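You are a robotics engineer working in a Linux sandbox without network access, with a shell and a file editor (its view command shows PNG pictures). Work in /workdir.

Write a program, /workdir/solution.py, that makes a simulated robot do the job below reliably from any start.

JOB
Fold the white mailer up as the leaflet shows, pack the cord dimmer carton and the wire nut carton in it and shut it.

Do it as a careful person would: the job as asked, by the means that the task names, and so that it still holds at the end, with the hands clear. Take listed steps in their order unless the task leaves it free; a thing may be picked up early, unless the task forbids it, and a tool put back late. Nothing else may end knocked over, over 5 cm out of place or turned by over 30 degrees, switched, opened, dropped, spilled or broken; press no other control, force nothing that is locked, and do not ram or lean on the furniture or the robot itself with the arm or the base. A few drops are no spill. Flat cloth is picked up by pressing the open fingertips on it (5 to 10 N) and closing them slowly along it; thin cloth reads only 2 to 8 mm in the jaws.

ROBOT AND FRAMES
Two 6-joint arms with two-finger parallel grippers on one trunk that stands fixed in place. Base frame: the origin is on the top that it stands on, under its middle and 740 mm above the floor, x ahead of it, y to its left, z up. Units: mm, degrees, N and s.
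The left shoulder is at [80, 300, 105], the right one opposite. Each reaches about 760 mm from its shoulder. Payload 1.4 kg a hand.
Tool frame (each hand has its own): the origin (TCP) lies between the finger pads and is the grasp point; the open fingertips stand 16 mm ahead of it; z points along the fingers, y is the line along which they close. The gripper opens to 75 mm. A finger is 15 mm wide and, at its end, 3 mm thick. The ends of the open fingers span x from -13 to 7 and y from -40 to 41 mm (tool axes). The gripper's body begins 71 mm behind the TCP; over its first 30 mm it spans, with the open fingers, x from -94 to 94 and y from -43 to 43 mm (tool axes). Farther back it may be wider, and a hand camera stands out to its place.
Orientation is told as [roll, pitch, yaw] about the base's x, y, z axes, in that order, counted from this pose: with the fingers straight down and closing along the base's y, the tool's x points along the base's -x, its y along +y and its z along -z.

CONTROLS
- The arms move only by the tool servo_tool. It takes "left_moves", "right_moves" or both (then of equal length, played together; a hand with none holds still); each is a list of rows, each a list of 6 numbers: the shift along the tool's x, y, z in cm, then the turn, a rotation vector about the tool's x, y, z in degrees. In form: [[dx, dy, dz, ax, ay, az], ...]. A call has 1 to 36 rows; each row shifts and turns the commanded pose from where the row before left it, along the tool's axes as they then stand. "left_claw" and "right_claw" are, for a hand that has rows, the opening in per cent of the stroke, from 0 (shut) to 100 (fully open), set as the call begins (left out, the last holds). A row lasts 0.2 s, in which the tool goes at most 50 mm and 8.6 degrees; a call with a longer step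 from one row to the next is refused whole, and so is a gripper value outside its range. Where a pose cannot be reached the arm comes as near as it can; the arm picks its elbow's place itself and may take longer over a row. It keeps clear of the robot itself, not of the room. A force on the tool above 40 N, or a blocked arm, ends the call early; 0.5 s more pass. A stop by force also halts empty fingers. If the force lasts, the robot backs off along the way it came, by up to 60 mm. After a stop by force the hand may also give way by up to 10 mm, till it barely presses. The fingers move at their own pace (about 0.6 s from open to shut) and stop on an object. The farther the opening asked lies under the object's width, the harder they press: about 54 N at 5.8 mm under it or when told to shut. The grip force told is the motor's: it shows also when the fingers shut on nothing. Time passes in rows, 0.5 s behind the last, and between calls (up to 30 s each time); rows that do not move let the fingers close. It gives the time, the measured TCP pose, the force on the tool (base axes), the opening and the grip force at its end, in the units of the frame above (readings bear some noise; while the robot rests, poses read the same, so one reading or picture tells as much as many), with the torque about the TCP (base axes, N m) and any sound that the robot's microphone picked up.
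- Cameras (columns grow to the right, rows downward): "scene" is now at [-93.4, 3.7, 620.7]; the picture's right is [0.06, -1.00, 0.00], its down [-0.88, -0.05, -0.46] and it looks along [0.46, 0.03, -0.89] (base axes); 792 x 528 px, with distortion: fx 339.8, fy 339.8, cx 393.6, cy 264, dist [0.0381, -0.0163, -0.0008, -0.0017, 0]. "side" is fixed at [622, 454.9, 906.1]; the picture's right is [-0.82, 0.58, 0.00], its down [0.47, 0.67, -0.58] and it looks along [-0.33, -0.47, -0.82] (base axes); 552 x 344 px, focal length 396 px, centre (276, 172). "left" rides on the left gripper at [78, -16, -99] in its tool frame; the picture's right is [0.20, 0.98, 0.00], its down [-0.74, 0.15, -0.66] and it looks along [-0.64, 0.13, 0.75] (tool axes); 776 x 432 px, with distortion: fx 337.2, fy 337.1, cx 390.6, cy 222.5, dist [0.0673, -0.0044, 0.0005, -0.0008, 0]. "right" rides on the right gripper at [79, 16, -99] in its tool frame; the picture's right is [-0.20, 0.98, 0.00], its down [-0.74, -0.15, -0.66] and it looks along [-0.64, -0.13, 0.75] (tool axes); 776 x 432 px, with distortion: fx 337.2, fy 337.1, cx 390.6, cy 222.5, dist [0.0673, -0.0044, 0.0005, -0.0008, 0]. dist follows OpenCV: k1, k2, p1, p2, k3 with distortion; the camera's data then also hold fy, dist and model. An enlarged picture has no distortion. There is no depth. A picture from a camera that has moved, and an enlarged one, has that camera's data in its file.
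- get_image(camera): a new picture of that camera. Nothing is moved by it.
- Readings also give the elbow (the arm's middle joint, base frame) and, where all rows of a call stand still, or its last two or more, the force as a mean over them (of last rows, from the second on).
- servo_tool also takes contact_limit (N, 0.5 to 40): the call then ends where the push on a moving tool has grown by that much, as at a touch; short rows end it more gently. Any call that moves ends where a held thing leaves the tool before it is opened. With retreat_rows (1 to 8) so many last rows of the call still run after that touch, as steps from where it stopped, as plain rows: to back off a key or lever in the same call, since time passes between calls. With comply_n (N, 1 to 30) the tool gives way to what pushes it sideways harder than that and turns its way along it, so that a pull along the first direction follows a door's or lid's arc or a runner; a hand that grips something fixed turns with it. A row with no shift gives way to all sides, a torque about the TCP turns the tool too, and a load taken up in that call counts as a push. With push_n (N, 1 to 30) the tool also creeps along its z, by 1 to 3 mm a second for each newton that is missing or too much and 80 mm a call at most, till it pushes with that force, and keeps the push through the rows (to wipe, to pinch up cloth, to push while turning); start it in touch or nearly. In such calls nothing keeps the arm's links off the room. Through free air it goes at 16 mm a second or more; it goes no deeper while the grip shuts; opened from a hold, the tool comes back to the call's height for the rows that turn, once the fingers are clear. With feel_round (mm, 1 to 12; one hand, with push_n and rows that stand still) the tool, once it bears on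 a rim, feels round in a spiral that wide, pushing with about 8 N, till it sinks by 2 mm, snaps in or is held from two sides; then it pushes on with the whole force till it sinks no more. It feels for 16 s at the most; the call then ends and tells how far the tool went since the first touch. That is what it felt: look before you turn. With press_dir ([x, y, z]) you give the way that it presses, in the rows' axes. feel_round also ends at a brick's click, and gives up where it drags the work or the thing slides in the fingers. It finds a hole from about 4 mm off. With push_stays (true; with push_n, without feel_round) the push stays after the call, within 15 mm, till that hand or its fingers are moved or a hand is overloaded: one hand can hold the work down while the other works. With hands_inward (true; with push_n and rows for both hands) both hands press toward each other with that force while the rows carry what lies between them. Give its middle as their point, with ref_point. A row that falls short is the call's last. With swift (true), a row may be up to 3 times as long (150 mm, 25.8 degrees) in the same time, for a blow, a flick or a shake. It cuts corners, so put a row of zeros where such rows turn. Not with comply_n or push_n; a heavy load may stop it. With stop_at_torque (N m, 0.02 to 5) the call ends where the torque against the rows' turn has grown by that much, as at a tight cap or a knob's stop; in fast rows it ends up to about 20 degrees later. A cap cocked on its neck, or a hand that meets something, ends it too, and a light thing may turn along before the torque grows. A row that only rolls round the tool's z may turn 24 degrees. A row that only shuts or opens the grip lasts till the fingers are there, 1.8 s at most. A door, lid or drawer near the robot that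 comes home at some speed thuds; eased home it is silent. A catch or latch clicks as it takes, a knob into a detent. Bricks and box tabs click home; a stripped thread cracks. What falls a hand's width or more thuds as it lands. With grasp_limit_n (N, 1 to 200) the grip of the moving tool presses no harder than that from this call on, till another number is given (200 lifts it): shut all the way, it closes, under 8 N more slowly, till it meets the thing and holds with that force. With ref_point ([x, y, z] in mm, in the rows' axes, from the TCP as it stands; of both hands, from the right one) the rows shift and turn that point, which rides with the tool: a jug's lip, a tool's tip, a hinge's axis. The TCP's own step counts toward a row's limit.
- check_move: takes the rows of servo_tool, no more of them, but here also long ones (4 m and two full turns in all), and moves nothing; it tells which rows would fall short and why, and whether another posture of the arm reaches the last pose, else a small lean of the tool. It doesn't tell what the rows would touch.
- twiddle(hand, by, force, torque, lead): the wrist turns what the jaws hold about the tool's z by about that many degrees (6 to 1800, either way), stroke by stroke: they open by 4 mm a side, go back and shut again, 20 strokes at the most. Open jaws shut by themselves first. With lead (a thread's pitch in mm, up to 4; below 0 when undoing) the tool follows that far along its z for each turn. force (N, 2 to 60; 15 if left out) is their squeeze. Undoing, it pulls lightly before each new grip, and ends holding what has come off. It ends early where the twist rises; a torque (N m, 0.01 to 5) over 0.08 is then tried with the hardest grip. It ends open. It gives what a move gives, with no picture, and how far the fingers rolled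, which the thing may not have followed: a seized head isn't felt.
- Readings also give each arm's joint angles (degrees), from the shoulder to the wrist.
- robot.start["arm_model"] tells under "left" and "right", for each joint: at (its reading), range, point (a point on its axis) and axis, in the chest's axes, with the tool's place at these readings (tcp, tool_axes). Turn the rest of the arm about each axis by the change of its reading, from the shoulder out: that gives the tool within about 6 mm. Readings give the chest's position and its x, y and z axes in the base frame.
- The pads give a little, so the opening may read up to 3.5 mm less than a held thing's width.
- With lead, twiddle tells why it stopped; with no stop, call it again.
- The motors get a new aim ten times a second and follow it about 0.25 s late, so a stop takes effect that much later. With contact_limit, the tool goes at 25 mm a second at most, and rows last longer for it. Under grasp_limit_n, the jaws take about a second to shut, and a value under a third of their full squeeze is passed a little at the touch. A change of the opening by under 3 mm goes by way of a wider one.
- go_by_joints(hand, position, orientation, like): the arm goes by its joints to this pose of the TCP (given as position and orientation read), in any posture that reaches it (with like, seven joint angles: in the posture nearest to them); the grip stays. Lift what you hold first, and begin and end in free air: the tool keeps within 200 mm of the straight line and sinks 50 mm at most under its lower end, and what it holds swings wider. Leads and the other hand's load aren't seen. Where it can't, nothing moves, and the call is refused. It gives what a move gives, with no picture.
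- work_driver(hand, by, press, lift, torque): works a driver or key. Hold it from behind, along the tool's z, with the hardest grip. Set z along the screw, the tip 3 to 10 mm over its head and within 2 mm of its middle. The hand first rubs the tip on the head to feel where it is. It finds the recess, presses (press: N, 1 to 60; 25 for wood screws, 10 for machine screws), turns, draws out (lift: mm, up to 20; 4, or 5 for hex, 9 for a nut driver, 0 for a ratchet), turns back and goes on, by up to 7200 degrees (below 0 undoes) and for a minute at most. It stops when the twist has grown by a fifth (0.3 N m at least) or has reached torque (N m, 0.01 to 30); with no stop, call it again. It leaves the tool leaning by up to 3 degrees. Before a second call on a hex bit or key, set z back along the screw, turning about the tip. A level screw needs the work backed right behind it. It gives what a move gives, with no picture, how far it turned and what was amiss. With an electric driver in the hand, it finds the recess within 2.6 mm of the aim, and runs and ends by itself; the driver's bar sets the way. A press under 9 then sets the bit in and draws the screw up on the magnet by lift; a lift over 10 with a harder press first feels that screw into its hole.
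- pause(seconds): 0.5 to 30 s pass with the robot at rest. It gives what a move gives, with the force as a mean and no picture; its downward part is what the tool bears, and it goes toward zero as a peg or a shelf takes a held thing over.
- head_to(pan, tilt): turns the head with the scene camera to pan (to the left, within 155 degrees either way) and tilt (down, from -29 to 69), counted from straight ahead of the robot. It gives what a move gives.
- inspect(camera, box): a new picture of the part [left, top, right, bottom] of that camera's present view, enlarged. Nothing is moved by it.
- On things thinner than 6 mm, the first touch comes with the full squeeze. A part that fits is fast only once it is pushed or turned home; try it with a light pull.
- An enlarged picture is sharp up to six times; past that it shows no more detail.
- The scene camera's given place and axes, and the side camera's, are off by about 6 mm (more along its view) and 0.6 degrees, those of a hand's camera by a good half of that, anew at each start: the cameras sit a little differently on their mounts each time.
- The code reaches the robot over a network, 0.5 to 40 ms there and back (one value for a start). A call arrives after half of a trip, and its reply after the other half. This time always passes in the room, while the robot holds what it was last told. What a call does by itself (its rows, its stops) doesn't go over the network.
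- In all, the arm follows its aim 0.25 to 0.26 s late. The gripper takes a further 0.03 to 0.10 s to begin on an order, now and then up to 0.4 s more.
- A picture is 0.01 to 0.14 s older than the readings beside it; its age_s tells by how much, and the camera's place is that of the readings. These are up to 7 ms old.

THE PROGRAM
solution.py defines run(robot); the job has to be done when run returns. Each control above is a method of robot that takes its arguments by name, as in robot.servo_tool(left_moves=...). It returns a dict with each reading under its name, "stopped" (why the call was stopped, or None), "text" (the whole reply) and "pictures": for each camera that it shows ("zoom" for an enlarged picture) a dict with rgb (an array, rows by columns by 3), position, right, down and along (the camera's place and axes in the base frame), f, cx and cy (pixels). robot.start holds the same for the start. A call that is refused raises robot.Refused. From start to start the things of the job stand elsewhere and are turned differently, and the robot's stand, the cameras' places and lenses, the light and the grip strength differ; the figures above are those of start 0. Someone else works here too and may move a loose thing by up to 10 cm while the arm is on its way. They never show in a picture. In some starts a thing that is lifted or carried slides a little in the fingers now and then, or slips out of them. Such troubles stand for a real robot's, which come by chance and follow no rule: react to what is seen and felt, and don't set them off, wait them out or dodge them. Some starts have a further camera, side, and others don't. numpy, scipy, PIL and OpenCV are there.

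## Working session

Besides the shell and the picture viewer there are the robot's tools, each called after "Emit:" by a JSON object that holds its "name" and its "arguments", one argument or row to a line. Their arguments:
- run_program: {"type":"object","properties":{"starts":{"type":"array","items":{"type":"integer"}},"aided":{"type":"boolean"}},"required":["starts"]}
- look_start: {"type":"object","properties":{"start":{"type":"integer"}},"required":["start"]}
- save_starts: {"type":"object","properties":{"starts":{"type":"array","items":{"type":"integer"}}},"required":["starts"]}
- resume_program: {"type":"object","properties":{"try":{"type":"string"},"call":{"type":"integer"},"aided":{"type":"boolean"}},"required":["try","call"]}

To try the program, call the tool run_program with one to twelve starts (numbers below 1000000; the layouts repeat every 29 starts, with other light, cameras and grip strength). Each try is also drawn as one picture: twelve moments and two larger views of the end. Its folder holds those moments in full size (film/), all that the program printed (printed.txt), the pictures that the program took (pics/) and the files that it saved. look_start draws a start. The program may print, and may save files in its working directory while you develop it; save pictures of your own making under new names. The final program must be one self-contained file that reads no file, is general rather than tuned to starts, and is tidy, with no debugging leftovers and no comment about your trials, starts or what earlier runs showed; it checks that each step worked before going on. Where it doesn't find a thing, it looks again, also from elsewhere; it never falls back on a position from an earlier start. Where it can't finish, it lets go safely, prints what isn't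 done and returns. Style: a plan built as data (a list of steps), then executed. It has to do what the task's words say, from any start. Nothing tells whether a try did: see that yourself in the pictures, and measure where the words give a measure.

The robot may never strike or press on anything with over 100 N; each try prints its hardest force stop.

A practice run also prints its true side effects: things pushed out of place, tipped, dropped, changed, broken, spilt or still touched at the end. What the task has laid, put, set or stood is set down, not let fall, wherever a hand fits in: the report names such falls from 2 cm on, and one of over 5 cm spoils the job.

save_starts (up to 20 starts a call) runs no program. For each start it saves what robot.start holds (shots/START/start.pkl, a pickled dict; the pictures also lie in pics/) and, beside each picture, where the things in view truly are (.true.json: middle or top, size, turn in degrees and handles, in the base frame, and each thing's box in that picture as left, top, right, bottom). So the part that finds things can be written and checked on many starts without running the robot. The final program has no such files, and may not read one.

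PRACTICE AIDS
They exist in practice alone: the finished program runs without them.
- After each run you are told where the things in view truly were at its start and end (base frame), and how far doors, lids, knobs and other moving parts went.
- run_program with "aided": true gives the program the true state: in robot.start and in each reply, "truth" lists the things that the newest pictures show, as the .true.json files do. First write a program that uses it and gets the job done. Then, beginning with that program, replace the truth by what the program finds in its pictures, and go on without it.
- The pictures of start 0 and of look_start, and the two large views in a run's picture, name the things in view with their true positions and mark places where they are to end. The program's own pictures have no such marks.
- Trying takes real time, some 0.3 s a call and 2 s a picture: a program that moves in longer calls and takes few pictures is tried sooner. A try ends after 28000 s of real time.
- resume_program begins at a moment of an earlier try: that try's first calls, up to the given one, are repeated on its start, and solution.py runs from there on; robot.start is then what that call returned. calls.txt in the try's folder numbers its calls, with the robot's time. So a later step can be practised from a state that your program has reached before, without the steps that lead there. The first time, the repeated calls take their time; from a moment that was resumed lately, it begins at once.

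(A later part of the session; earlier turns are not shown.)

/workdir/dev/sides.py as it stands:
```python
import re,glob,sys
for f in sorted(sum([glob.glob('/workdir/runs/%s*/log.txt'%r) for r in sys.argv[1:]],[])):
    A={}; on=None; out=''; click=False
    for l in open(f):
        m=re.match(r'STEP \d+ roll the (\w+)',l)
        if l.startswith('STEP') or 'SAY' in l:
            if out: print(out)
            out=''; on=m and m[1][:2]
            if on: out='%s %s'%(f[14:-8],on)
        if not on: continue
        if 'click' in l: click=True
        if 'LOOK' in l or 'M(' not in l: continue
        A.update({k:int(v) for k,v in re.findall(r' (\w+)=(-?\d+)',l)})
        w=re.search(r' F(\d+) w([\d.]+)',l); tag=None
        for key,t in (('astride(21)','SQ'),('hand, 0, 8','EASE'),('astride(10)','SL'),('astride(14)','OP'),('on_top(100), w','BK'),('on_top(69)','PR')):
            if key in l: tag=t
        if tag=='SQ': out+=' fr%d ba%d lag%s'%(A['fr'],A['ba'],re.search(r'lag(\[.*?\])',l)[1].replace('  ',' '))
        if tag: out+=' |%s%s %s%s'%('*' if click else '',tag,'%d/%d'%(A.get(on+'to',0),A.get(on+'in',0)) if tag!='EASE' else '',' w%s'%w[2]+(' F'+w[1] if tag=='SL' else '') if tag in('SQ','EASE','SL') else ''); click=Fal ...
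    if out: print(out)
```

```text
truly, at the start (base frame, mm): white mailer middle [267.0, 138.0, 2.0], turned 82.0 degrees; cord dimmer carton middle [170.0, 648.0, 9.0], turned -107.0 degrees; white mailer inside top [263.0, 139.0, 3.0], turned 82.0 degrees; wire nut carton middle [123.0, -71.0, 9.0], turned 157.0 degrees; white mailer right front ear middle [362.0, 234.0, 2.0], turned to -0.0 degrees (shut 90.0, open 0.0); white mailer right inner wall middle [292.0, 326.0, 2.0], turned to -0.0 degrees (shut 90.0, open 0.0); white mailer right wall top middle [287.0, 292.0, 2.0], turned to -0.0 degrees (shut 90.0, open 0.0); white mailer right outer wall middle [283.0, 257.0, 2.0], turned to -0.0 degrees (shut 90.0, open 0.0); white mailer front wall middle [349.0, 128.0, 2.0], turned to 0.0 degrees (shut 90.0, open 0.0); white mailer right back ear middle [200.0, 256.0, 2.0], turned to 0.0 degrees (shut 90.0, open 0.0); white mailer back wall middle [184.0, 149.0, 2.0], turned to -0.0 degrees (shut 90.0, open 0.0); white mailer left front ear middle [334.0, 21.0, 2.0], turned to -0.0 degrees (shut 90.0, open 0.0); white mailer right lid wing middle [117.0, 259.0, 2.0], turned to 0.0 degrees (shut 90.0, open 0.0); white mailer left inner wall middle [242.0, -49.0, 2.0], turned to -0.0 degrees (shut 90.0, open 0.0); white mailer left outer wall middle [251.0, 19.0, 2.0], turned to -0.0 degrees (shut 90.0, open 0.0); white mailer left wall top middle [247.0, -15.0, 2.0], turned to -0.0 degrees (shut 90.0, open 0.0)
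truly, at the end (base frame, mm): white mailer middle [287.0, -4.0, 2.0], turned -92.0 degrees; cord dimmer carton middle [284.0, -3.0, 12.0], turned 89.0 degrees; white mailer inside top [291.0, -5.0, 3.0], turned -92.0 degrees; wire nut carton middle [161.0, -239.0, 9.0], turned -120.0 degrees; white mailer right lid wing middle [346.0, -106.0, 114.0], turned to -0.8 degrees (shut 90.0, open 0.0); white mailer left lid wing middle [350.0, 94.0, 114.0], turned to 0.4 degrees (shut 90.0, open 0.0); white mailer right wall top middle [285.0, -90.0, 64.0], turned to 92.7 degrees (shut 90.0, open 0.0); white mailer left wall top middle [289.0, 81.0, 65.0], turned to 90.1 degrees (shut 90.0, open 0.0); white mailer right outer wall middle [285.0, -93.0, 33.0], turned to 89.5 degrees (shut 90.0, open 0.0); white mailer right front ear middle [255.0, -89.0, 32.0], turned to 89.4 degrees (shut 90.0, open 0.0); white mailer right inner wall middle [285.0, -86.0, 34.0], turned to 86.7 degrees (shut 90.0, open 0.0); white mailer right back ear middle [316.0, -90.0, 33.0], turned to 89.4 degrees (shut 90.0, open 0.0); white mailer left outer wall middle [289.0, 84.0, 33.0], turned to 89.5 degrees (shut 90.0, open 0.0); white mailer left front ear middle [259.0, 81.0, 32.0], turned to 89.4 degrees (shut 90.0, open 0.0); white mailer left inner wall middle [289.0, 77.0, 34.0], turned to 89.3 degrees (shut 90.0, open 0.0); white mailer left back ear middle [320.0, 80.0, 33.0], turned to 89.4 degrees (shut 90.0, open 0.0)
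truly, parts that move: white mailer right front ear turns from 90 (shut) to 0 (open) degrees: -0 at the start, -48.6 to 148.4 on the way, 89.4 at the end; white mailer right inner wall turns from 90 (shut) to 0 (open) degrees: -0 at the start, -0 to 109.1 on the way, 86.7 at the end; white mailer right wall top turns from 90 (shut) to 0 (open) degrees: -0 at the start, -0.6 to 99.3 on the way, 92.7 at the end; white mailer right outer wall turns from 90 (shut) to 0 (open) degrees: -0 at the start, -4.2 to 90.4 on the way, 89.5 at the end; white mailer front wall turns from 90 (shut) to 0 (open) degrees: 0 at the start, -24.3 to 153.8 on the way, 87.8 at the end; white mailer right back ear turns from 90 (shut) to 0 (open) degrees: 0 at the start, 0 to 149.8 on the way, 89.4 at the end; white mailer back wall turns from 90 (shut) to 0 (open) degrees: -0 at the start, -0 to 138.1 on the way, 85.6 at the end; white mailer left front ear turns from 90 (shut) to 0 (open) degrees: -0 at the start, -48.6 to 148.9 on the way, 89.4 at the end
pack the wire nut carton: stopped in row 2 (right hand): the force on the tool passed its limit at 46 N (the readings are from after the stop); the commanded pose is now the measured one; trying again
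pack the wire nut carton: an arm fell short of its pose; trying again
Stopped: an arm fell short of its pose.
Not done: pack the wire nut carton; crease the wings of the lid; fold the left wing square; fold the right wing square; fold the flap; shut the lid.

start 115: the program ran to its end; ended at 729 s after 391 calls; force stops 0; side effects: none; picture: runs/077_start115/film.png
truly, at the start (base frame, mm): white mailer middle [248.0, 207.0, 2.0], turned 58.0 degrees; cord dimmer carton middle [266.0, 563.0, 9.0], turned -130.0 degrees; white mailer inside top [244.0, 209.0, 3.0], turned 58.0 degrees; wire nut carton middle [136.0, -90.0, 9.0], turned -134.0 degrees; white mailer right front ear middle [374.0, 256.0, 2.0], turned to -0.0 degrees (shut 90.0, open 0.0); white mailer right wall top middle [329.0, 339.0, 2.0], turned to -0.0 degrees (shut 90.0, open 0.0); white mailer right inner wall middle [347.0, 368.0, 2.0], turned to -0.0 degrees (shut 90.0, open 0.0); white mailer right outer wall middle [311.0, 309.0, 2.0], turned to -0.0 degrees (shut 90.0, open 0.0); white mailer front wall middle [318.0, 164.0, 2.0], turned to 0.0 degrees (shut 90.0, open 0.0); white mailer right back ear middle [235.0, 342.0, 2.0], turned to 0.0 degrees (shut 90.0, open 0.0); white mailer back wall middle [177.0, 251.0, 2.0], turned to -0.0 degrees (shut 90.0, open 0.0); white mailer right lid wing middle [161.0, 379.0, 2.0], turned to 0.0 degrees (shut 90.0, open 0.0); white mailer left front ear middle [260.0, 73.0, 2.0], turned to -0.0 degrees (shut 90.0, open 0.0); white mailer left outer wall middle [184.0, 105.0, 2.0], turned to -0.0 degrees (shut 90.0, open 0.0); white mailer lid middle [108.0, 294.0, 2.0], turned to -0.0 degrees (shut 90.0, open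 0.0); white mailer left back ear middle [122.0, 159.0, 2.0], turned to 0.0 degrees (shut 90.0, open 0.0)
truly, at the end (base frame, mm): white mailer middle [295.0, 2.0, 2.0], turned -90.0 degrees; cord dimmer carton middle [291.0, 5.0, 12.0], turned 90.0 degrees; white mailer inside top [299.0, 2.0, 3.0], turned -90.0 degrees; wire nut carton middle [291.0, 3.0, 30.0], turned -90.0 degrees; white mailer left wall top middle [296.0, 87.0, 64.0], turned to 92.7 degrees (shut 90.0, open 0.0); white mailer right wall top middle [295.0, -83.0, 64.0], turned to 94.9 degrees (shut 90.0, open 0.0); white mailer left outer wall middle [296.0, 91.0, 33.0], turned to 89.6 degrees (shut 90.0, open 0.0); white mailer left front ear middle [264.0, 87.0, 33.0], turned to 89.4 degrees (shut 90.0, open 0.0); white mailer right outer wall middle [295.0, -87.0, 33.0], turned to 89.6 degrees (shut 90.0, open 0.0); white mailer left inner wall middle [296.0, 83.0, 34.0], turned to 86.6 degrees (shut 90.0, open 0.0); white mailer right front ear middle [263.0, -83.0, 33.0], turned to 89.4 degrees (shut 90.0, open 0.0); white mailer left lid wing middle [297.0, 79.0, 40.0], turned to 90.5 degrees (shut 90.0, open 0.0); white mailer left back ear middle [324.0, 87.0, 31.0], turned to 89.5 degrees (shut 90.0, open 0.0); white mailer right inner wall middle [295.0, -79.0, 33.0], turned to 84.4 degrees (shut 90.0, open 0.0); white mailer right lid wing middle [296.0, -75.0, 40.0], turned to 90.5 degrees (shut 90.0, open 0.0); white mailer right back ear middle [323.0, -83.0, 31.0], turned to 89.5 degrees (shut 90.0, open 0.0)
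truly, parts that move: white mailer right front ear turns from 90 (shut) to 0 (open) degrees: -0 at the start, -32.9 to 148.3 on the way, 89.4 at the end; white mailer right wall top turns from 90 (shut) to 0 (open) degrees: -0 at the start, -0.7 to 98.3 on the way, 94.9 at the end; white mailer right inner wall turns from 90 (shut) to 0 (open) degrees: -0 at the start, -0.1 to 113.2 on the way, 84.4 at the end; white mailer right outer wall turns from 90 (shut) to 0 (open) degrees: -0 at the start, -4.1 to 90.4 on the way, 89.6 at the end; white mailer front wall turns from 90 (shut) to 0 (open) degrees: 0 at the start, -23.9 to 149.8 on the way, 85.4 at the end; white mailer right back ear turns from 90 (shut) to 0 (open) degrees: 0 at the start, 0 to 149.8 on the way, 89.5 at the end; white mailer back wall turns from 90 (shut) to 0 (open) degrees: -0 at the start, -0 to 138.2 on the way, 91.2 at the end; white mailer right lid wing turns from 90 (shut) to 0 (open) degrees: 0 at the start, -0.1 to 172 on the way, 90.5 at the end
The mailer is folded, packed and shut.
```

```bash
cd /workdir; python3 dev/sides.py 077 | cut -c5-160; for r in 108; do awk '/^STEP 17/,0' runs/077_start$r/log.txt | cut -c1-260 | grep -v "self.park\|self.go(hand"; done
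```

```text
start103 le fr89 ba87 lag[-1 3 2] |SQ 69/111 w8.5 |EASE  w8.5 |EASE  w9.2 |SL 73/108 w9.2 F11 |OP 73/108 fr89 ba87 lag[ 0 2 -1] |SQ 73/108 w8.5 |EASE  w9.2 
start103 ri fr88 ba91 lag[-3 0 1] |SQ 68/112 w8.5 |EASE  w8.8 |*SL 82/98 w9.2 F12 |OP 82/98 |BK 82/98 |PR 91/88
start105 le fr88 ba89 lag[-2 1 3] |SQ 70/110 w8.5 |EASE  w9.2 |*SL 83/98 w9.2 F14 |OP 83/98 |BK 83/98 |PR 92/88
start105 ri fr88 ba91 lag[-5 -2 1] |SQ 66/114 w8.5 |EASE  w8.8 |*SL 81/100 w9.5 F8 |OP 81/100 |BK 81/100 |PR 91/88
start108 le fr88 ba91 lag[-3 0 3] |SQ 68/112 w8.4 |EASE  w8.9 |*SL 83/98 w9.2 F14 |OP 83/98 |BK 83/98 |PR 91/88
start108 ri fr88 ba91 lag[-4 -2 2] |SQ 70/110 w8.4 |EASE  w9.2 |*SL 82/98 w9.2 F13 |OP 82/98 |BK 82/98 |PR 92/88
start109 le fr89 ba91 lag[-3 2 2] |SQ 72/108 w8.5 |EASE  w9.1 |*SL 81/100 w9.4 F13 |OP 81/100 |BK 81/100 |PR 91/88
start109 ri fr89 ba91 lag[-4 -2 2] |SQ 68/112 w8.8 |EASE  w9.0 |*SL 80/100 w9.2 F12 |OP 80/100 |BK 80/100 |PR 91/89
start110 le fr88 ba90 lag[-3 1 3] |SQ 68/112 w8.4 |EASE  w9.0 |*SL 84/97 w9.3 F14 |OP 84/97 |BK 84/97 |PR 91/88
start110 ri fr88 ba91 lag[-3 -1 4] |SQ 68/112 w8.4 |EASE  w9.0 |*SL 83/98 w9.3 F16 |OP 83/98 |BK 83/98 |PR 91/88
start111 le fr88 ba85 lag[-3 2 1] |SQ 68/112 w8.8 |EASE  w8.8 |EASE  w9.2 |SL 79/101 w9.2 F12 |OP 79/101 fr88 ba88 lag[ 0 1 -1] |SQ 79/101 w8.5 |EASE  w9.2 
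start111 ri fr88 ba91 lag[-3 -1 2] |SQ 71/110 w8.5 |EASE  w9.2 |*SL 81/99 w9.2 F13 |OP 81/99 |BK 81/99 |PR 92/87
start112 le fr87 ba88 lag[-2 2 3] |SQ 70/110 w8.4 |EASE  w9.0 |*SL 84/97 w9.5 F13 |OP 84/97 |BK 84/97 |PR 92/88
start112 ri fr87 ba91 lag[-2 -2 3] |SQ 68/112 w8.4 |EASE  w9.0 |*SL 81/99 w9.5 F13 |OP 81/99 |BK 81/99 |PR 90/89
start113 le fr88 ba90 lag[-2 2 4] |SQ 67/113 w8.5 |EASE  w9.1 |*SL 82/98 w9.2 F12 |OP 82/98 |BK 82/98 |PR 91/89
start113 ri fr88 ba91 lag[-3 -2 5] |SQ 70/110 w8.5 |EASE  w9.1 |*SL 81/99 w9.2 F13 |OP 81/99 |BK 81/99 |PR 90/89
start114 le fr88 ba87 lag[-2 0 2] |SQ 68/112 w8.5 |EASE  w9.1 |*SL 82/98 w9.3 F11 |OP 82/98 |BK 82/98 |PR 90/89
start114 ri fr88 ba91 lag[-2 -2 3] |SQ 71/109 w8.6 |EASE  w9.1 |*SL 83/98 w9.5 F13 |OP 83/98 |BK 83/98 |PR 92/88
start115 le fr87 ba91 lag[-3 1 4] |SQ 68/112 w8.4 |EASE  w9.0 |*SL 81/100 w9.5 F14 |OP 81/100 |BK 81/100 |PR 90/89
start115 ri fr87 ba91 lag[-2 -2 3] |SQ 67/113 w8.7 |EASE  w9.0 |*SL 82/99 w9.5 F13 |OP 82/99 |BK 82/99 |PR 91/88
start117 le fr88 ba83 lag[-2 1 2] |SQ 70/111 w8.4 |EASE  w9.0 |SL 70/111 w9.3 F15 |OP 65/104 fr88 ba85 lag[-2 1 1] |SQ 64/116 w8.4 |EASE  w9.0 |SL 64/116 w9
STEP 17 pack the cord dimmer carton t=555.9
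 561.6 job.reach({hand: raised(place @ grip,  l [ 167 -528   60] lag[-1 -3  0] F1 w74.8 M(287 3 2 -180 t0) riin=86 rito=93 riou=90 rifrea=89 ribaea=89 fr=88 ba=86 lefrea=89 leou=90 lebaea=89 leto=91 lein=88
  SPOT left cord (array([116., 525.,   0.]), -145) (array([113., 521.,   9.]), -145.0)
 563.1 job.go(hand, raised(place @ grip, 35), l [ 166 -526    6] lag[-2 -1  1] F2 w74.8 M(287 3 2 -180 t0) 
 565.6 job.grip(hand, 0, 22)                  l [ 166 -526    5] lag[-2 -1  0] F1 w48.9 M(287 3 2 -180 t0) 
   MOVED cord dimmer carton [122.0, 526.0, 9.0] [276.0, 252.0, 29.0] 90.0 3
 569.7 job.play({hand: [lifted] + max(ways, k l [  11 -250   30] lag[-1  0  0] F1 w48.9 M(287 3 2 -180 t0) 
   MOVED cord dimmer carton [276.0, 252.0, 29.0] [275.0, 160.0, 9.0] 90.0 0
   TEXT stopped in row 12 (left hand): the held thing left the tool; the commanded pose is now the measured one
 573.2 job.go(hand, beside, over, raised(insi l [ 13 -40  87] lag[0 0 0] F1 w24.3 M(287 3 2 -180 t0) 
  SAY pack the cord dimmer carton: stopped in row 12 (left hand): the held thing left the tool; the commanded pose is now the measured one; trying again
  LOOK cpu1.0 box(286.0 0.9 -179.7) err(-0.3 0.8 -0.6) lebaea=87/89
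  SPOT scene cord (array([276., 160.,   0.]), 92) (array([271., 158.,   9.]), 90.0)
 581.0 job.reach({hand: raised(place @ grip,  l [   8 -161   60] lag[ 0 -2  0] F0 w75.1 M(287 3 2 -180 t0) 
  SPOT left cord (array([275., 159.,   0.]), 90) (array([271., 158.,   9.]), 90.0)
 582.5 job.go(hand, raised(place @ grip, 35), l [  10 -159    7] lag[ 0 -1  2] F6 w74.8 M(288 3 4 -180 t3) 
 585.1 job.grip(hand, 0, 22)                  l [  10 -160    6] lag[ 0 -2  1] F1 w48.9 M(295 2 2 -184 t0) 
   MOVED cord dimmer carton [276.0, 160.0, 9.0] [277.0, 252.0, 33.0] 90.0 0
 586.4 job.play({hand: [lifted] + max(ways, k l [  10 -251   30] lag[-2 -1  0] F1 w48.9 M(295 2 2 -184 t0) 
   MOVED cord dimmer carton [276.0, 252.0, 33.0] [274.0, 253.0, 9.0] 90.0 0
 588.4 job.go(hand, *([over, beside] if gap(j l [  12 -252    6] lag[ 0 -2  2] F5 w48.9 M(295 2 2 -184 t0) 
  SAY pack the cord dimmer carton: the mailer was moved; trying again
  LOOK cpu1.6 box(293.9 -0.0 176.7) err(-0.2 0.8 -0.1) lebaea=87/89
  SPOT scene cord (array([275., 252.,   0.]), 88) (array([269., 251.,   9.]), 90.0)
 596.9 job.reach({hand: raised(place @ grip,  l [  32 -253   62] lag[-1 -2  2] F1 w75.1 M(295 2 2 -184 t0) 
  SPOT left cord (array([274., 252.,   0.]), 90) (array([269., 251.,   9.]), 90.0)
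 598.4 job.go(hand, raised(place @ grip, 35), l [  35 -253    7] lag[ 0 -2  2] F1 w75.1 M(295 2 2 -184 t0) 
 601.0 job.grip(hand, 0, 22)                  l [  35 -252    6] lag[ 0 -2  1] F1 w48.9 M(295 2 2 -184 t0) 
   MOVED cord dimmer carton [275.0, 253.0, 9.0] [297.0, 249.0, 35.0] 86.0 0
 601.9 job.play({hand: [lifted] + max(ways, k l [  13 -251   32] lag[ 1 -1  2] F1 w48.9 M(295 2 2 -184 t0) 
   MOVED cord dimmer carton [297.0, 249.0, 35.0] [291.0, -1.0, 53.0] 86.0 0
 605.9 job.go(hand, beside, over, raised(insi l [ 3  0 50] lag[1 0 0] F1 w48.9 M(295 2 2 -184 t0) 
   MOVED cord dimmer carton [291.0, -1.0, 53.0] [291.0, -1.0, 12.0] 86.0 0
 607.3 job.go(hand, raised(inside, -1), mm=12 l [ 3 -1  9] lag[ 1 -1  2] F6 w48.9 M(295 2 2 -184 t0) 
 608.8 job.grip(hand, job.width(hand) + 6)    l [ 4 -2  7] lag[ 2 -2  0] F2 w55.1 M(292 1 2 -185 t0) 
 612.0 job.go(hand, raised(inside, 45 - heigh l [  10 -250   88] lag[-2  0  1] F2 w55.1 M(292 1 2 -185 t0) 
 613.8 job.park()                             l [  41 -298  151] lag[-1  0  1] F1 w55.1 M(292 1 2 -185 t0) 
  LOOK cpu1.9 box(290.7 -0.7 175.6) err(-0.0 0.5 -0.2) lebaea=87/89
STEP 18 pack the wire nut carton t=613.8
 621.3 job.reach({hand: raised(place @ grip,  r [306 192  60] lag[ 0 -1  0] F1 w75.1 M(292 1 2 -185 t0) riin=86 rito=93 riou=90 rifrea=89 ribaea=89 fr=88 ba=85 lefrea=89 leou=90 lebaea=89 leto=91 lein=88
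  SPOT right wire (array([ -30., -169.,    0.]), -120) (array([ -27., -171.,    9.]), -121.0)
   TEXT right hand out of reach, approached as far as the arm can: row 1 (row 1: the arm would meet the robot's body; short by 9.0 mm and 0.0 degrees)
 622.2 job.go(hand, raised(place @ grip, 35), r [307 193  59] lag[0 0 0] F1 w75.1 M(292 1 2 -185 t0) 
  SAY pack the wire nut carton: an arm fell short of its pose; trying again
  LOOK cpu1.0 box(290.7 -0.7 175.6) err(-0.0 0.5 -0.2) lebaea=87/89
  SPOT scene wire (array([ -29., -168.,    0.]), -120) (array([ -27., -171.,    9.]), -121.0)
 636.1 job.reach({hand: raised(place @ grip,  r [306 192  60] lag[0 0 0] F1 w75.1 M(292 1 2 -185 t0) 
  SPOT right wire (array([ -29., -170.,    0.]), -120) (array([ -27., -171.,    9.]), -121.0)
   TEXT right hand out of reach, approached as far as the arm can: row 1 (row 1: the arm would meet the robot's body; short by 10.0 mm and 0.0 degrees)
 637.0 job.go(hand, raised(place @ grip, 35), r [306 192  60] lag[0 0 0] F1 w75.1 M(292 1 2 -185 t0) 
  SAY pack the wire nut carton: an arm fell short of its pose; trying again
  LOOK cpu0.9 box(290.7 -0.7 175.6) err(-0.0 0.5 -0.2) lebaea=87/89
  SPOT scene wire (array([ -29., -168.,    0.]), -120) (array([ -27., -171.,    9.]), -121.0)
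 650.8 job.reach({hand: raised(place @ grip,  r [305 189  60] lag[-2 -3  0] F1 w75.1 M(292 1 2 -185 t0) 
  SPOT right wire (array([ -29., -170.,    0.]), -120) (array([ -27., -171.,    9.]), -121.0)
   TEXT right hand out of reach, approached as far as the arm can: row 1 (row 1: the arm would meet the robot's body; short by 10.0 mm and 0.0 degrees)
 651.6 job.go(hand, raised(place @ grip, 35), r [305 190  60] lag[0 0 0] F1 w75.1 M(292 1 2 -185 t0) 
  EXC Stuck(Trouble('an arm fell short of its pose')) 
  SAY Stopped: an arm fell short of its pose.
Not done: pack the wire nut carton; crease the wings of the lid; fold the left wing square; fold the right wing square; fold the flap; shut the lid.
```

```bash
cd /workdir; for r in 109 114; do echo == $r; awk '/^STEP 17/,0' runs/077_start$r/log.txt | cut -c1-200 | grep -v "self.park\|Not done\|LOOK" | tail -27; grep -h "MOVED\|SPOT" runs/077_start$r/log.txt | head -8 | cut -c1-120; done
```

```text
== 109
STEP 17 pack the cord dimmer carton t=546.8
 551.0 job.reach({hand: raised(place @ grip,  l [  61 -362   59] lag[ 0 -1 -1] F1 w74.9 M(294 1 2 -180 t0) lein=89 rifrea=89 leto=90 lebaea=89 leou=90 riin=88 rito=92 riou=90 fr=88 lefrea=89 ba=85 rib
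  SPOT left cord (array([226., 360.,   0.]), 150) (array([219., 354.,   9.]), 151.0)
   MOVED cord dimmer carton [223.0, 355.0, 9.0] [148.0, 316.0, 9.0] 150.0 0
 552.5 job.go(hand, raised(place @ grip, 35), l [  65 -360    5] lag[0 0 0] F0 w74.9 M(294 1 2 -180 t0) 
 557.0 job.grip(hand, 0, 22)                  l [  65 -360    5] lag[0 0 0] F0 w0.0 M(294 1 2 -180 t0) 
 558.2 self.go(hand, T, width=max(self.width( l [  64 -359    4] lag[-1  1 -1] F1 w26.0 M(294 1 2 -180 t0) 
 559.7 self.go(hand, next((way for way in way l [  63 -359   72] lag[-2  1 -3] F2 w26.0 M(294 1 2 -180 t0) 
  SAY pack the cord dimmer carton: the cord dimmer carton is not in the fingers; trying again
  SPOT scene cord (array([146., 320.,   0.]), 150) (array([144., 315.,   9.]), 150.0)
   TEXT left hand out of reach, approached as far as the arm can: row 11 (row 11: the arm would meet the robot's body; short by 14.0 mm and 3.0 degrees)
 565.6 job.reach({hand: raised(place @ grip,  l [ 137 -329   65] lag[0 0 0] F1 w75.0 M(294 1 2 -180 t0) 
 566.3 self.go(hand, T, width=max(self.width( l [ 137 -329   65] lag[0 0 0] F1 w75.0 M(294 1 2 -180 t0) 
 567.6 self.go(hand, next((way for way in way l [ 137 -328  124] lag[ 0  1 -1] F1 w75.0 M(294 1 2 -180 t0) 
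  SAY pack the cord dimmer carton: an arm fell short of its pose; trying again
  SPOT scene cord (array([146., 320.,   0.]), 150) (array([144., 315.,   9.]), 150.0)
   TEXT left hand out of reach, approached as far as the arm can: row 11 (row 11: the arm would meet the robot's body; short by 16.0 mm and 3.0 degrees)
 573.5 job.reach({hand: raised(place @ grip,  l [ 131 -328   66] lag[0 0 0] F1 w75.0 M(294 1 2 -180 t0) 
 574.2 self.go(hand, T, width=max(self.width( l [ 131 -328   66] lag[0 0 0] F0 w75.0 M(294 1 2 -180 t0) 
 575.5 self.go(hand, next((way for way in way l [ 131 -329  125] lag[ 0 -1 -1] F2 w75.0 M(294 1 2 -180 t0) 
  EXC Stuck(Trouble('an arm fell short of its pose')) 
  SAY Stopped: an arm fell short of its pose.
  SPOT scene cord (array([228., 362.,   0.]), 41) (array([228., 364.,   9.]), 42.0)
  SPOT left cord (array([230., 365.,   0.]), 41) (array([228., 364.,   9.]), 42.0)
  SPOT scene wire (array([ 170., -418.,    0.]), -84) (array([ 176., -417.,    9.]), -84.0)
  SPOT right wire (array([ 169., -423.,    0.]), -84) (array([ 176., -417.,    9.]), -84.0)
  SPOT left cord (array([226., 360.,   0.]), 150) (array([219., 354.,   9.]), 151.0)
   MOVED cord dimmer carton [223.0, 355.0, 9.0] [148.0, 316.0, 9.0] 150.0 0
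  SPOT scene cord (array([146., 320.,   0.]), 150) (array([144., 315.,   9.]), 150.0)
  SPOT scene cord (array([146., 320.,   0.]), 150) (array([144., 315.,   9.]), 150.0)
== 114
 562.6 job.grip(hand, job.width(hand) + 6)    l [3 1 7] lag[1 1 0] F1 w55.1 M(287 -4 2 -182 t0) 
 565.7 job.go(hand, raised(inside, 45 - heigh l [  11 -249   88] lag[-1  1  1] F1 w55.1 M(287 -4 2 -182 t0) 
 567.5 job.park()                             l [  23 -301  150] lag[1 2 0] F2 w55.1 M(287 -4 2 -182 t0) 
STEP 18 pack the wire nut carton t=567.5
 570.8 job.reach({hand: raised(place @ grip,  r [ 89 289  60] lag[1 1 0] F1 w75.0 M(287 -4 2 -182 t0) rifrea=89 riin=87 rito=93 riou=90 fr=88 ribaea=89 ba=86 lefrea=89 lein=89 leou=90 leto=90 lebaea=8
  SPOT right wire (array([ 189., -290.,    0.]), -120) (array([ 186., -290.,    9.]), -120.0)
   MOVED wire nut carton [189.0, -291.0, 9.0] [162.0, -238.0, 9.0] -120.0 0
   TEXT stopped in row 4 (right hand): the force on the tool passed its limit at 58 N (the readings are from after the stop); the commanded pose is now the measured one
   TEXT stopped in row 2 (right hand): the force on the tool passed its limit at 46 N (the readings are from after the stop); the commanded pose is now the measured one
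 574.6 job.go(hand, raised(place @ grip, 35), l [  25 -304  150] lag[0 0 0] F2 w55.1 r [ 93 291  19] lag[0 0 0] F5 w74.9 M(287 -4 2 -182 t0) 
 575.3 self.go(hand, T, width=max(self.width( r [ 93 291  20] lag[0 0 1] F1 w75.0 M(287 -4 2 -182 t0) 
 576.8 self.go(hand, next((way for way in way r [ 92 290  90] lag[1 0 1] F1 w75.0 M(287 -4 2 -182 t0) 
  SAY pack the wire nut carton: stopped in row 2 (right hand): the force on the tool passed its limit at 46 N (the readings are from after the stop); the commanded pose is now the measured one; trying
  SPOT scene wire (array([ 160., -238.,    0.]), -120) (array([ 159., -238.,    9.]), -120.0)
   TEXT right hand out of reach, approached as far as the arm can: row 4 (row 4: the arm would meet the robot's body; short by 3.0 mm and 1.0 degrees)
 581.9 job.reach({hand: raised(place @ grip,  r [118 238  64] lag[0 0 0] F1 w75.0 M(287 -4 2 -182 t0) 
 582.6 self.go(hand, T, width=max(self.width( r [118 238  64] lag[0 0 0] F1 w75.0 M(287 -4 2 -182 t0) 
 584.1 self.go(hand, next((way for way in way r [117 239 132] lag[-1  0 -2] F2 w75.0 M(287 -4 2 -182 t0) 
  SAY pack the wire nut carton: an arm fell short of its pose; trying again
  SPOT scene wire (array([ 160., -238.,    0.]), -120) (array([ 159., -238.,    9.]), -120.0)
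   TEXT right hand out of reach, approached as far as the arm can: row 4 (row 4: the arm would meet the robot's body; short by 4.0 mm and 1.0 degrees)
 588.8 job.reach({hand: raised(place @ grip,  r [112 236  59] lag[0 0 0] F1 w75.0 M(287 -4 2 -182 t0) 
 589.5 self.go(hand, T, width=max(self.width( r [112 237  59] lag[0 0 0] F1 w75.0 M(287 -4 2 -182 t0) 
 591.1 self.go(hand, next((way for way in way r [116 238 131] lag[3 2 3] F1 w75.0 M(287 -4 2 -182 t0) 
 593.1 ANCHOR                                 r [  9 296 150] lag[1 0 0] F1 w75.0 M(287 -4 2 -182 t0) 
  EXC Stuck(Trouble('an arm fell short of its pose')) 
  SAY Stopped: an arm fell short of its pose.
  SPOT scene cord None (array([163., 647.,   9.]), -107.0)
  SPOT scene cord None (array([163., 647.,   9.]), -107.0)
  SPOT left cord (array([183., 643.,   0.]), 77) (array([163., 647.,   9.]), -107.0)
  SPOT scene wire (array([124., -71.,   0.]), 158) (array([119., -72.,   9.]), 157.0)
  SPOT right wire (array([122., -68.,   0.]), 158) (array([119., -72.,   9.]), 157.0)
   MOVED wire nut carton [123.0, -69.0, 9.0] [189.0, -291.0, 11.0] -120.0 1
  SPOT left cord (array([169., 652.,   0.]), -107) (array([174., 649.,   9.]), -107.0)
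   MOVED cord dimmer carton [169.0, 648.0, 9.0] [281.0, 247.0, 35.0] 90.0 1
```

```bash
cd /workdir; cat dev/sim.py | head -90; cat dev/L.py
```

```text
for f in ('a_geom','b_rig','c_card'): exec(open('/workdir/src/%s.py'%f).read())
from scipy.spatial import ConvexHull, cKDTree
import itertools
np.set_printoptions(precision=1,suppress=True,linewidth=170)
def box(x0,x1,y0,y1,z0,z1): return np.array(list(itertools.product((x0,x1),(y0,y1),(z0,z1))),float)
def cyl(a,b,r,n=10):
    a,b=np.array(a,float),np.array(b,float); t=unit(b-a); u=unit(np.cross(t,[.3,.5,.81])); v=np.cross(t,u)
    return np.array([p+r*(np.cos(k)*u+np.sin(k)*v) for p in (a,b) for k in np.arange(n)*2*np.pi/n])
FING=[[(7,16,2),(-4,16,2),(7,-12,7),(-29,-12,7)],[(7,-12,7),(-29,-12,7),(7,-42,17),(-56,-42,17)],[(7,-42,17),(-56,-42,17),(7,-60,26),(-96,-58,26)]]
def parts(h,w):
    P={}
    for s,n in ((1,'f+'),(-1,'f-')):
        for k,F in enumerate(FING): P[n+str(k)]=np.array([(x,s*(w/2+y),z) for x,z,t in F for y in (0,t)],float)
    P['body']=box(-96,7,-43,43,-90,-62); P['wrist']=cyl((-44,0,-90),(-44,0,-195),31)
    cy=-16*SIDE[h]; P['stalk']=cyl((0,0,-105),(80,cy,-108),7,6); P['cam']=cyl((74,cy+1,-95),(94,cy-3,-118),17,8)
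    return P
def sample(V,d):
    H=ConvexHull(V); out=[]
    for s in H.simplices:
        a,b,c=V[s]; n=int(max(np.linalg.norm(b-a),np.linalg.norm(c-a),np.linalg.norm(c-b))/d)+1
        out+=[a+(b-a)*i/n+(c-a)*j/n for i in range(n+1) for j in range(n+1-i)]
    out=np.array(out); _,i=np.unique(np.round(out/(d*.8)),axis=0,return_index=True)
    return np.vstack([V,out[i]])
_c={}
def cloud(h,w):
    k=(h,round(w))
    if k not in _c:
        P=parts(h,w); S={n:sample(V,3.5 if n[-1]=='0' else 7) for n,V in P.items()}
        _c[k]=(np.vstack(list(S.values())),np.array([n for n,v in S.items() for _ in v]))
    return _c[k]
def armpts(h,T):
    F=links(h,joints_for(h,T)); o=[f[:3,3] for f in F]
    return np.vstack([np.linspace(o[1],o[2],10),np.linspace(o[2],o[3],10),np.linspace(o[3],o[4],4),apply(F[3],np.linspace((0,0,74),(-75,0,80),5)),apply(F[3],np.linspace((-40,0,20),(-60,0,-20),2))])
PL={}
for n,(_,_,_,o) in PANELS.items():
    o=np.array(o,float); E=ConvexHull(o).equations; PL[n]=E
def pdist(n,F,P):
    q=apply(inv(F),P); d=(q[:,:2]@PL[n][:,:2].T+PL[n][:,2]).max(1); z=abs(q[:,2]-1.5)-1.5
    return np.where((d>0)&(z>0),np.hypot(d,z),np.maximum(d,z))
def clear(h,T,w,M,ang,skip=(),tips=(),other=None):
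    """smallest clearances: dict name->(mm,part). tips: panels that the finger ends may touch"""
    P,N=cloud(h,w); tipm=(P[:,2]>-13); P=apply(T,P); out={}; A=armpts(h,T)
    for n,F in folded(ang).items():
        if n in skip: continue
        d=pdist(n,M@F,P)
        if n in tips: d=d+tipm*50
        i=d.argmin(); out[n]=(d[i],N[i]); da=pdist(n,M@F,A).min()-36
        if da<d[i]: out[n]=(da,'arm')
    z=P[:,2]+tipm*50; i=z.argmin(); out['table']=(z[i],N[i])
    Q=np.vstack([P,A]); r=np.r_[np.zeros(len(P)),np.full(len(A),36)]
    out['mast']=((np.hypot(Q[:,0]+np.maximum(Q[:,2]-60,0)*.15,Q[:,1])-np.where(Q[:,2]<90,50,22)-r).min()-15,'')
    out['joints']=(Arm(h).margin(T),'')
    if other is not None:
        oh='left' if h=='right' else 'right'; P2=apply(other[0],cloud(oh,other[1])[0][::2]); A2=armpts(oh,other[0])
        t=cKDTree(P2); out['hand']=(min(t.query(P[::3])[0].min(),t.query(A)[0].min()-36,cKDTree(P).query(A2)[0].min()-36,cKDTree(A).query(A2)[0].min()-80)-10,'')
    return out
def worst(c,n=3): return ' '.join('%s:%.0f%s'%(k,v[0],'/'+v[1] if v[1] else '') for k,v in sorted(c.items(),key=lambda kv:kv[1][0])[:n])
def shapes(M,ang,hands):
    S=[]
    for n,F in folded(ang).items():
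        o=np.array(PANELS[n][3],float); S.append((apply(M@F,np.vstack([np.c_[o,np.full(len(o),z)] for z in (0,3)])),(235,235,235)))
    for h,(T,w) in hands.items():
        col=(220,130,90) if h=='left' else (90,120,230)
        S+=[(apply(T,V),col) for V in parts(h,w).values()]
        o=[f[:3,3] for f in links(h,joints_for(h,T))]; S+=[(cyl(o[k],o[k+1],28),col) for k in (1,2,3)]; S.append((cyl(*apply(links(h,joints_for(h,T))[3],[(0,0,74),(-95,0,74)]),30),col))
    S.append((cyl((0,0,0),(0,0,60),50),(90,90,90))); S.append((cyl((0,0,60),(-40,0,330),18),(90,90,90)))
    return S
def render(S,az,el,c,sc=1.0,size=(420,340)):
    W,H=size; d=-np.array([np.cos(np.radians(el))*np.cos(np.radians(az)),np.cos(np.radians(el))*np.sin(np.radians(az)),np.sin(np.radians(el))]); r=unit(np.cross(d,Z)); u=np.cross(d,r); R=np.array([r,u,d])
    img=np.full((H,W,3),(120,160,190),'u1'); zb=np.full((H,W),1e9); yy,xx=np.mgrid[:H,:W]
    for V,col in S:
        q=(V-c)@R.T*sc+[W/2,H/2,0]; Hh=ConvexHull(q)
        for s,e in zip(Hh.simplices,Hh.equations):
            if e[2]>-1e-3: continue
            m=np.zeros((H,W),'u1'); cv2.fillConvexPoly(m,(q[s,:2]*16).astype('i4'),1,shift=4); m=m>0
            z=np.clip(-(e[0]*xx[m]+e[1]*yy[m]+e[3])/e[2],q[s,2].min(),q[s,2].max()); ok=z<zb[m]; i=(yy[m][ok],xx[m][ok]); zb[i]=z[ok]; img[i]=np.array(col)*(0.45+0.55*abs(e[:3]@unit([.4,.6,.7])))
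    g=cv2.morphologyEx(np.minimum(zb,2000).astype('f4'),cv2.MORPH_GRADIENT,np.ones((2,2))); img[g>8]=0
    return img
def sheet(scenes,views=((0,5),(90,5),(180,89)),c=(290,0,80),sc=0.8,size=(420,340)):
    cv2.imwrite('/workdir/pics/t.png',np.vstack([np.hstack([render(shapes(*s),a,e,np.array(c),sc,size) for a,e in views]) for s in scenes]))
def frame(point, back, side, at=(1,0,16)):
    z=-unit(back); x=unit(np.asarray(side,float)-z*(z@side)); R=np.column_stack([x,np.cross(z,x),z]); return pose(np.asarray(point,float)-R@at,R)
def scan(h,seq,M,**k):
    """seq: (T,w,ang[,M[,other]])"""
    out={}
    for i,s in enumerate(seq):
        kk=dict(k)
        if len(s)>4: kk['other']=s[4]
        c=clear(h,s[0],s[1],s[3] if len(s)>3 and s[3] is not None else M,s[2],**kk)
        for n,v in c.items():
import pickle,json,glob,time,os
for f in sorted(glob.glob('/workdir/src/[a-j]_*.py')): exec(open(f).read())
np.set_printoptions(precision=2,suppress=True,linewidth=200)
def stack(M,ang): return np.array([M@F for F in folded(ang).values()])
def overlay(view,box,angles,sc=1,camera=None):
    camera=view.pose if camera is None else camera; frames=placed_panels(box,angles)
    im=view.rgb[...,::-1].astype('u1').copy(); im[view.free<.5]//=2
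    im=cv2.resize(im,None,fx=sc,fy=sc)
    panel,points,out=open_rims(apply(inv(box),camera[:3,3]),angles); uv=view.project(each(frames[panel],points),camera)
    for p in uv: cv2.circle(im,tuple(((p+.5)*sc*16-8).astype(int)),16,(0,0,255),-1,shift=4)
    return im
def montage(ims,n):
    H=max(i.shape[0] for i in ims);W=max(i.shape[1] for i in ims)
    ims=[np.pad(i,((0,H-i.shape[0]),(0,W-i.shape[1]),(0,0))) for i in ims]
    while len(ims)%n: ims.append(ims[0]*0)
    cv2.imwrite('/workdir/pics/t.png',np.vstack([np.hstack(ims[k:k+n]) for k in range(0,len(ims),n)]))
def truth(i):
    T={}
    for c in ('scene','side','left','right'):
        try:
            for t in json.load(open('/workdir/shots/%d/pics/000_%s.true.json'%(i,c)))['things']: T[t['name']]=t
        except Exception: pass
    return T
```

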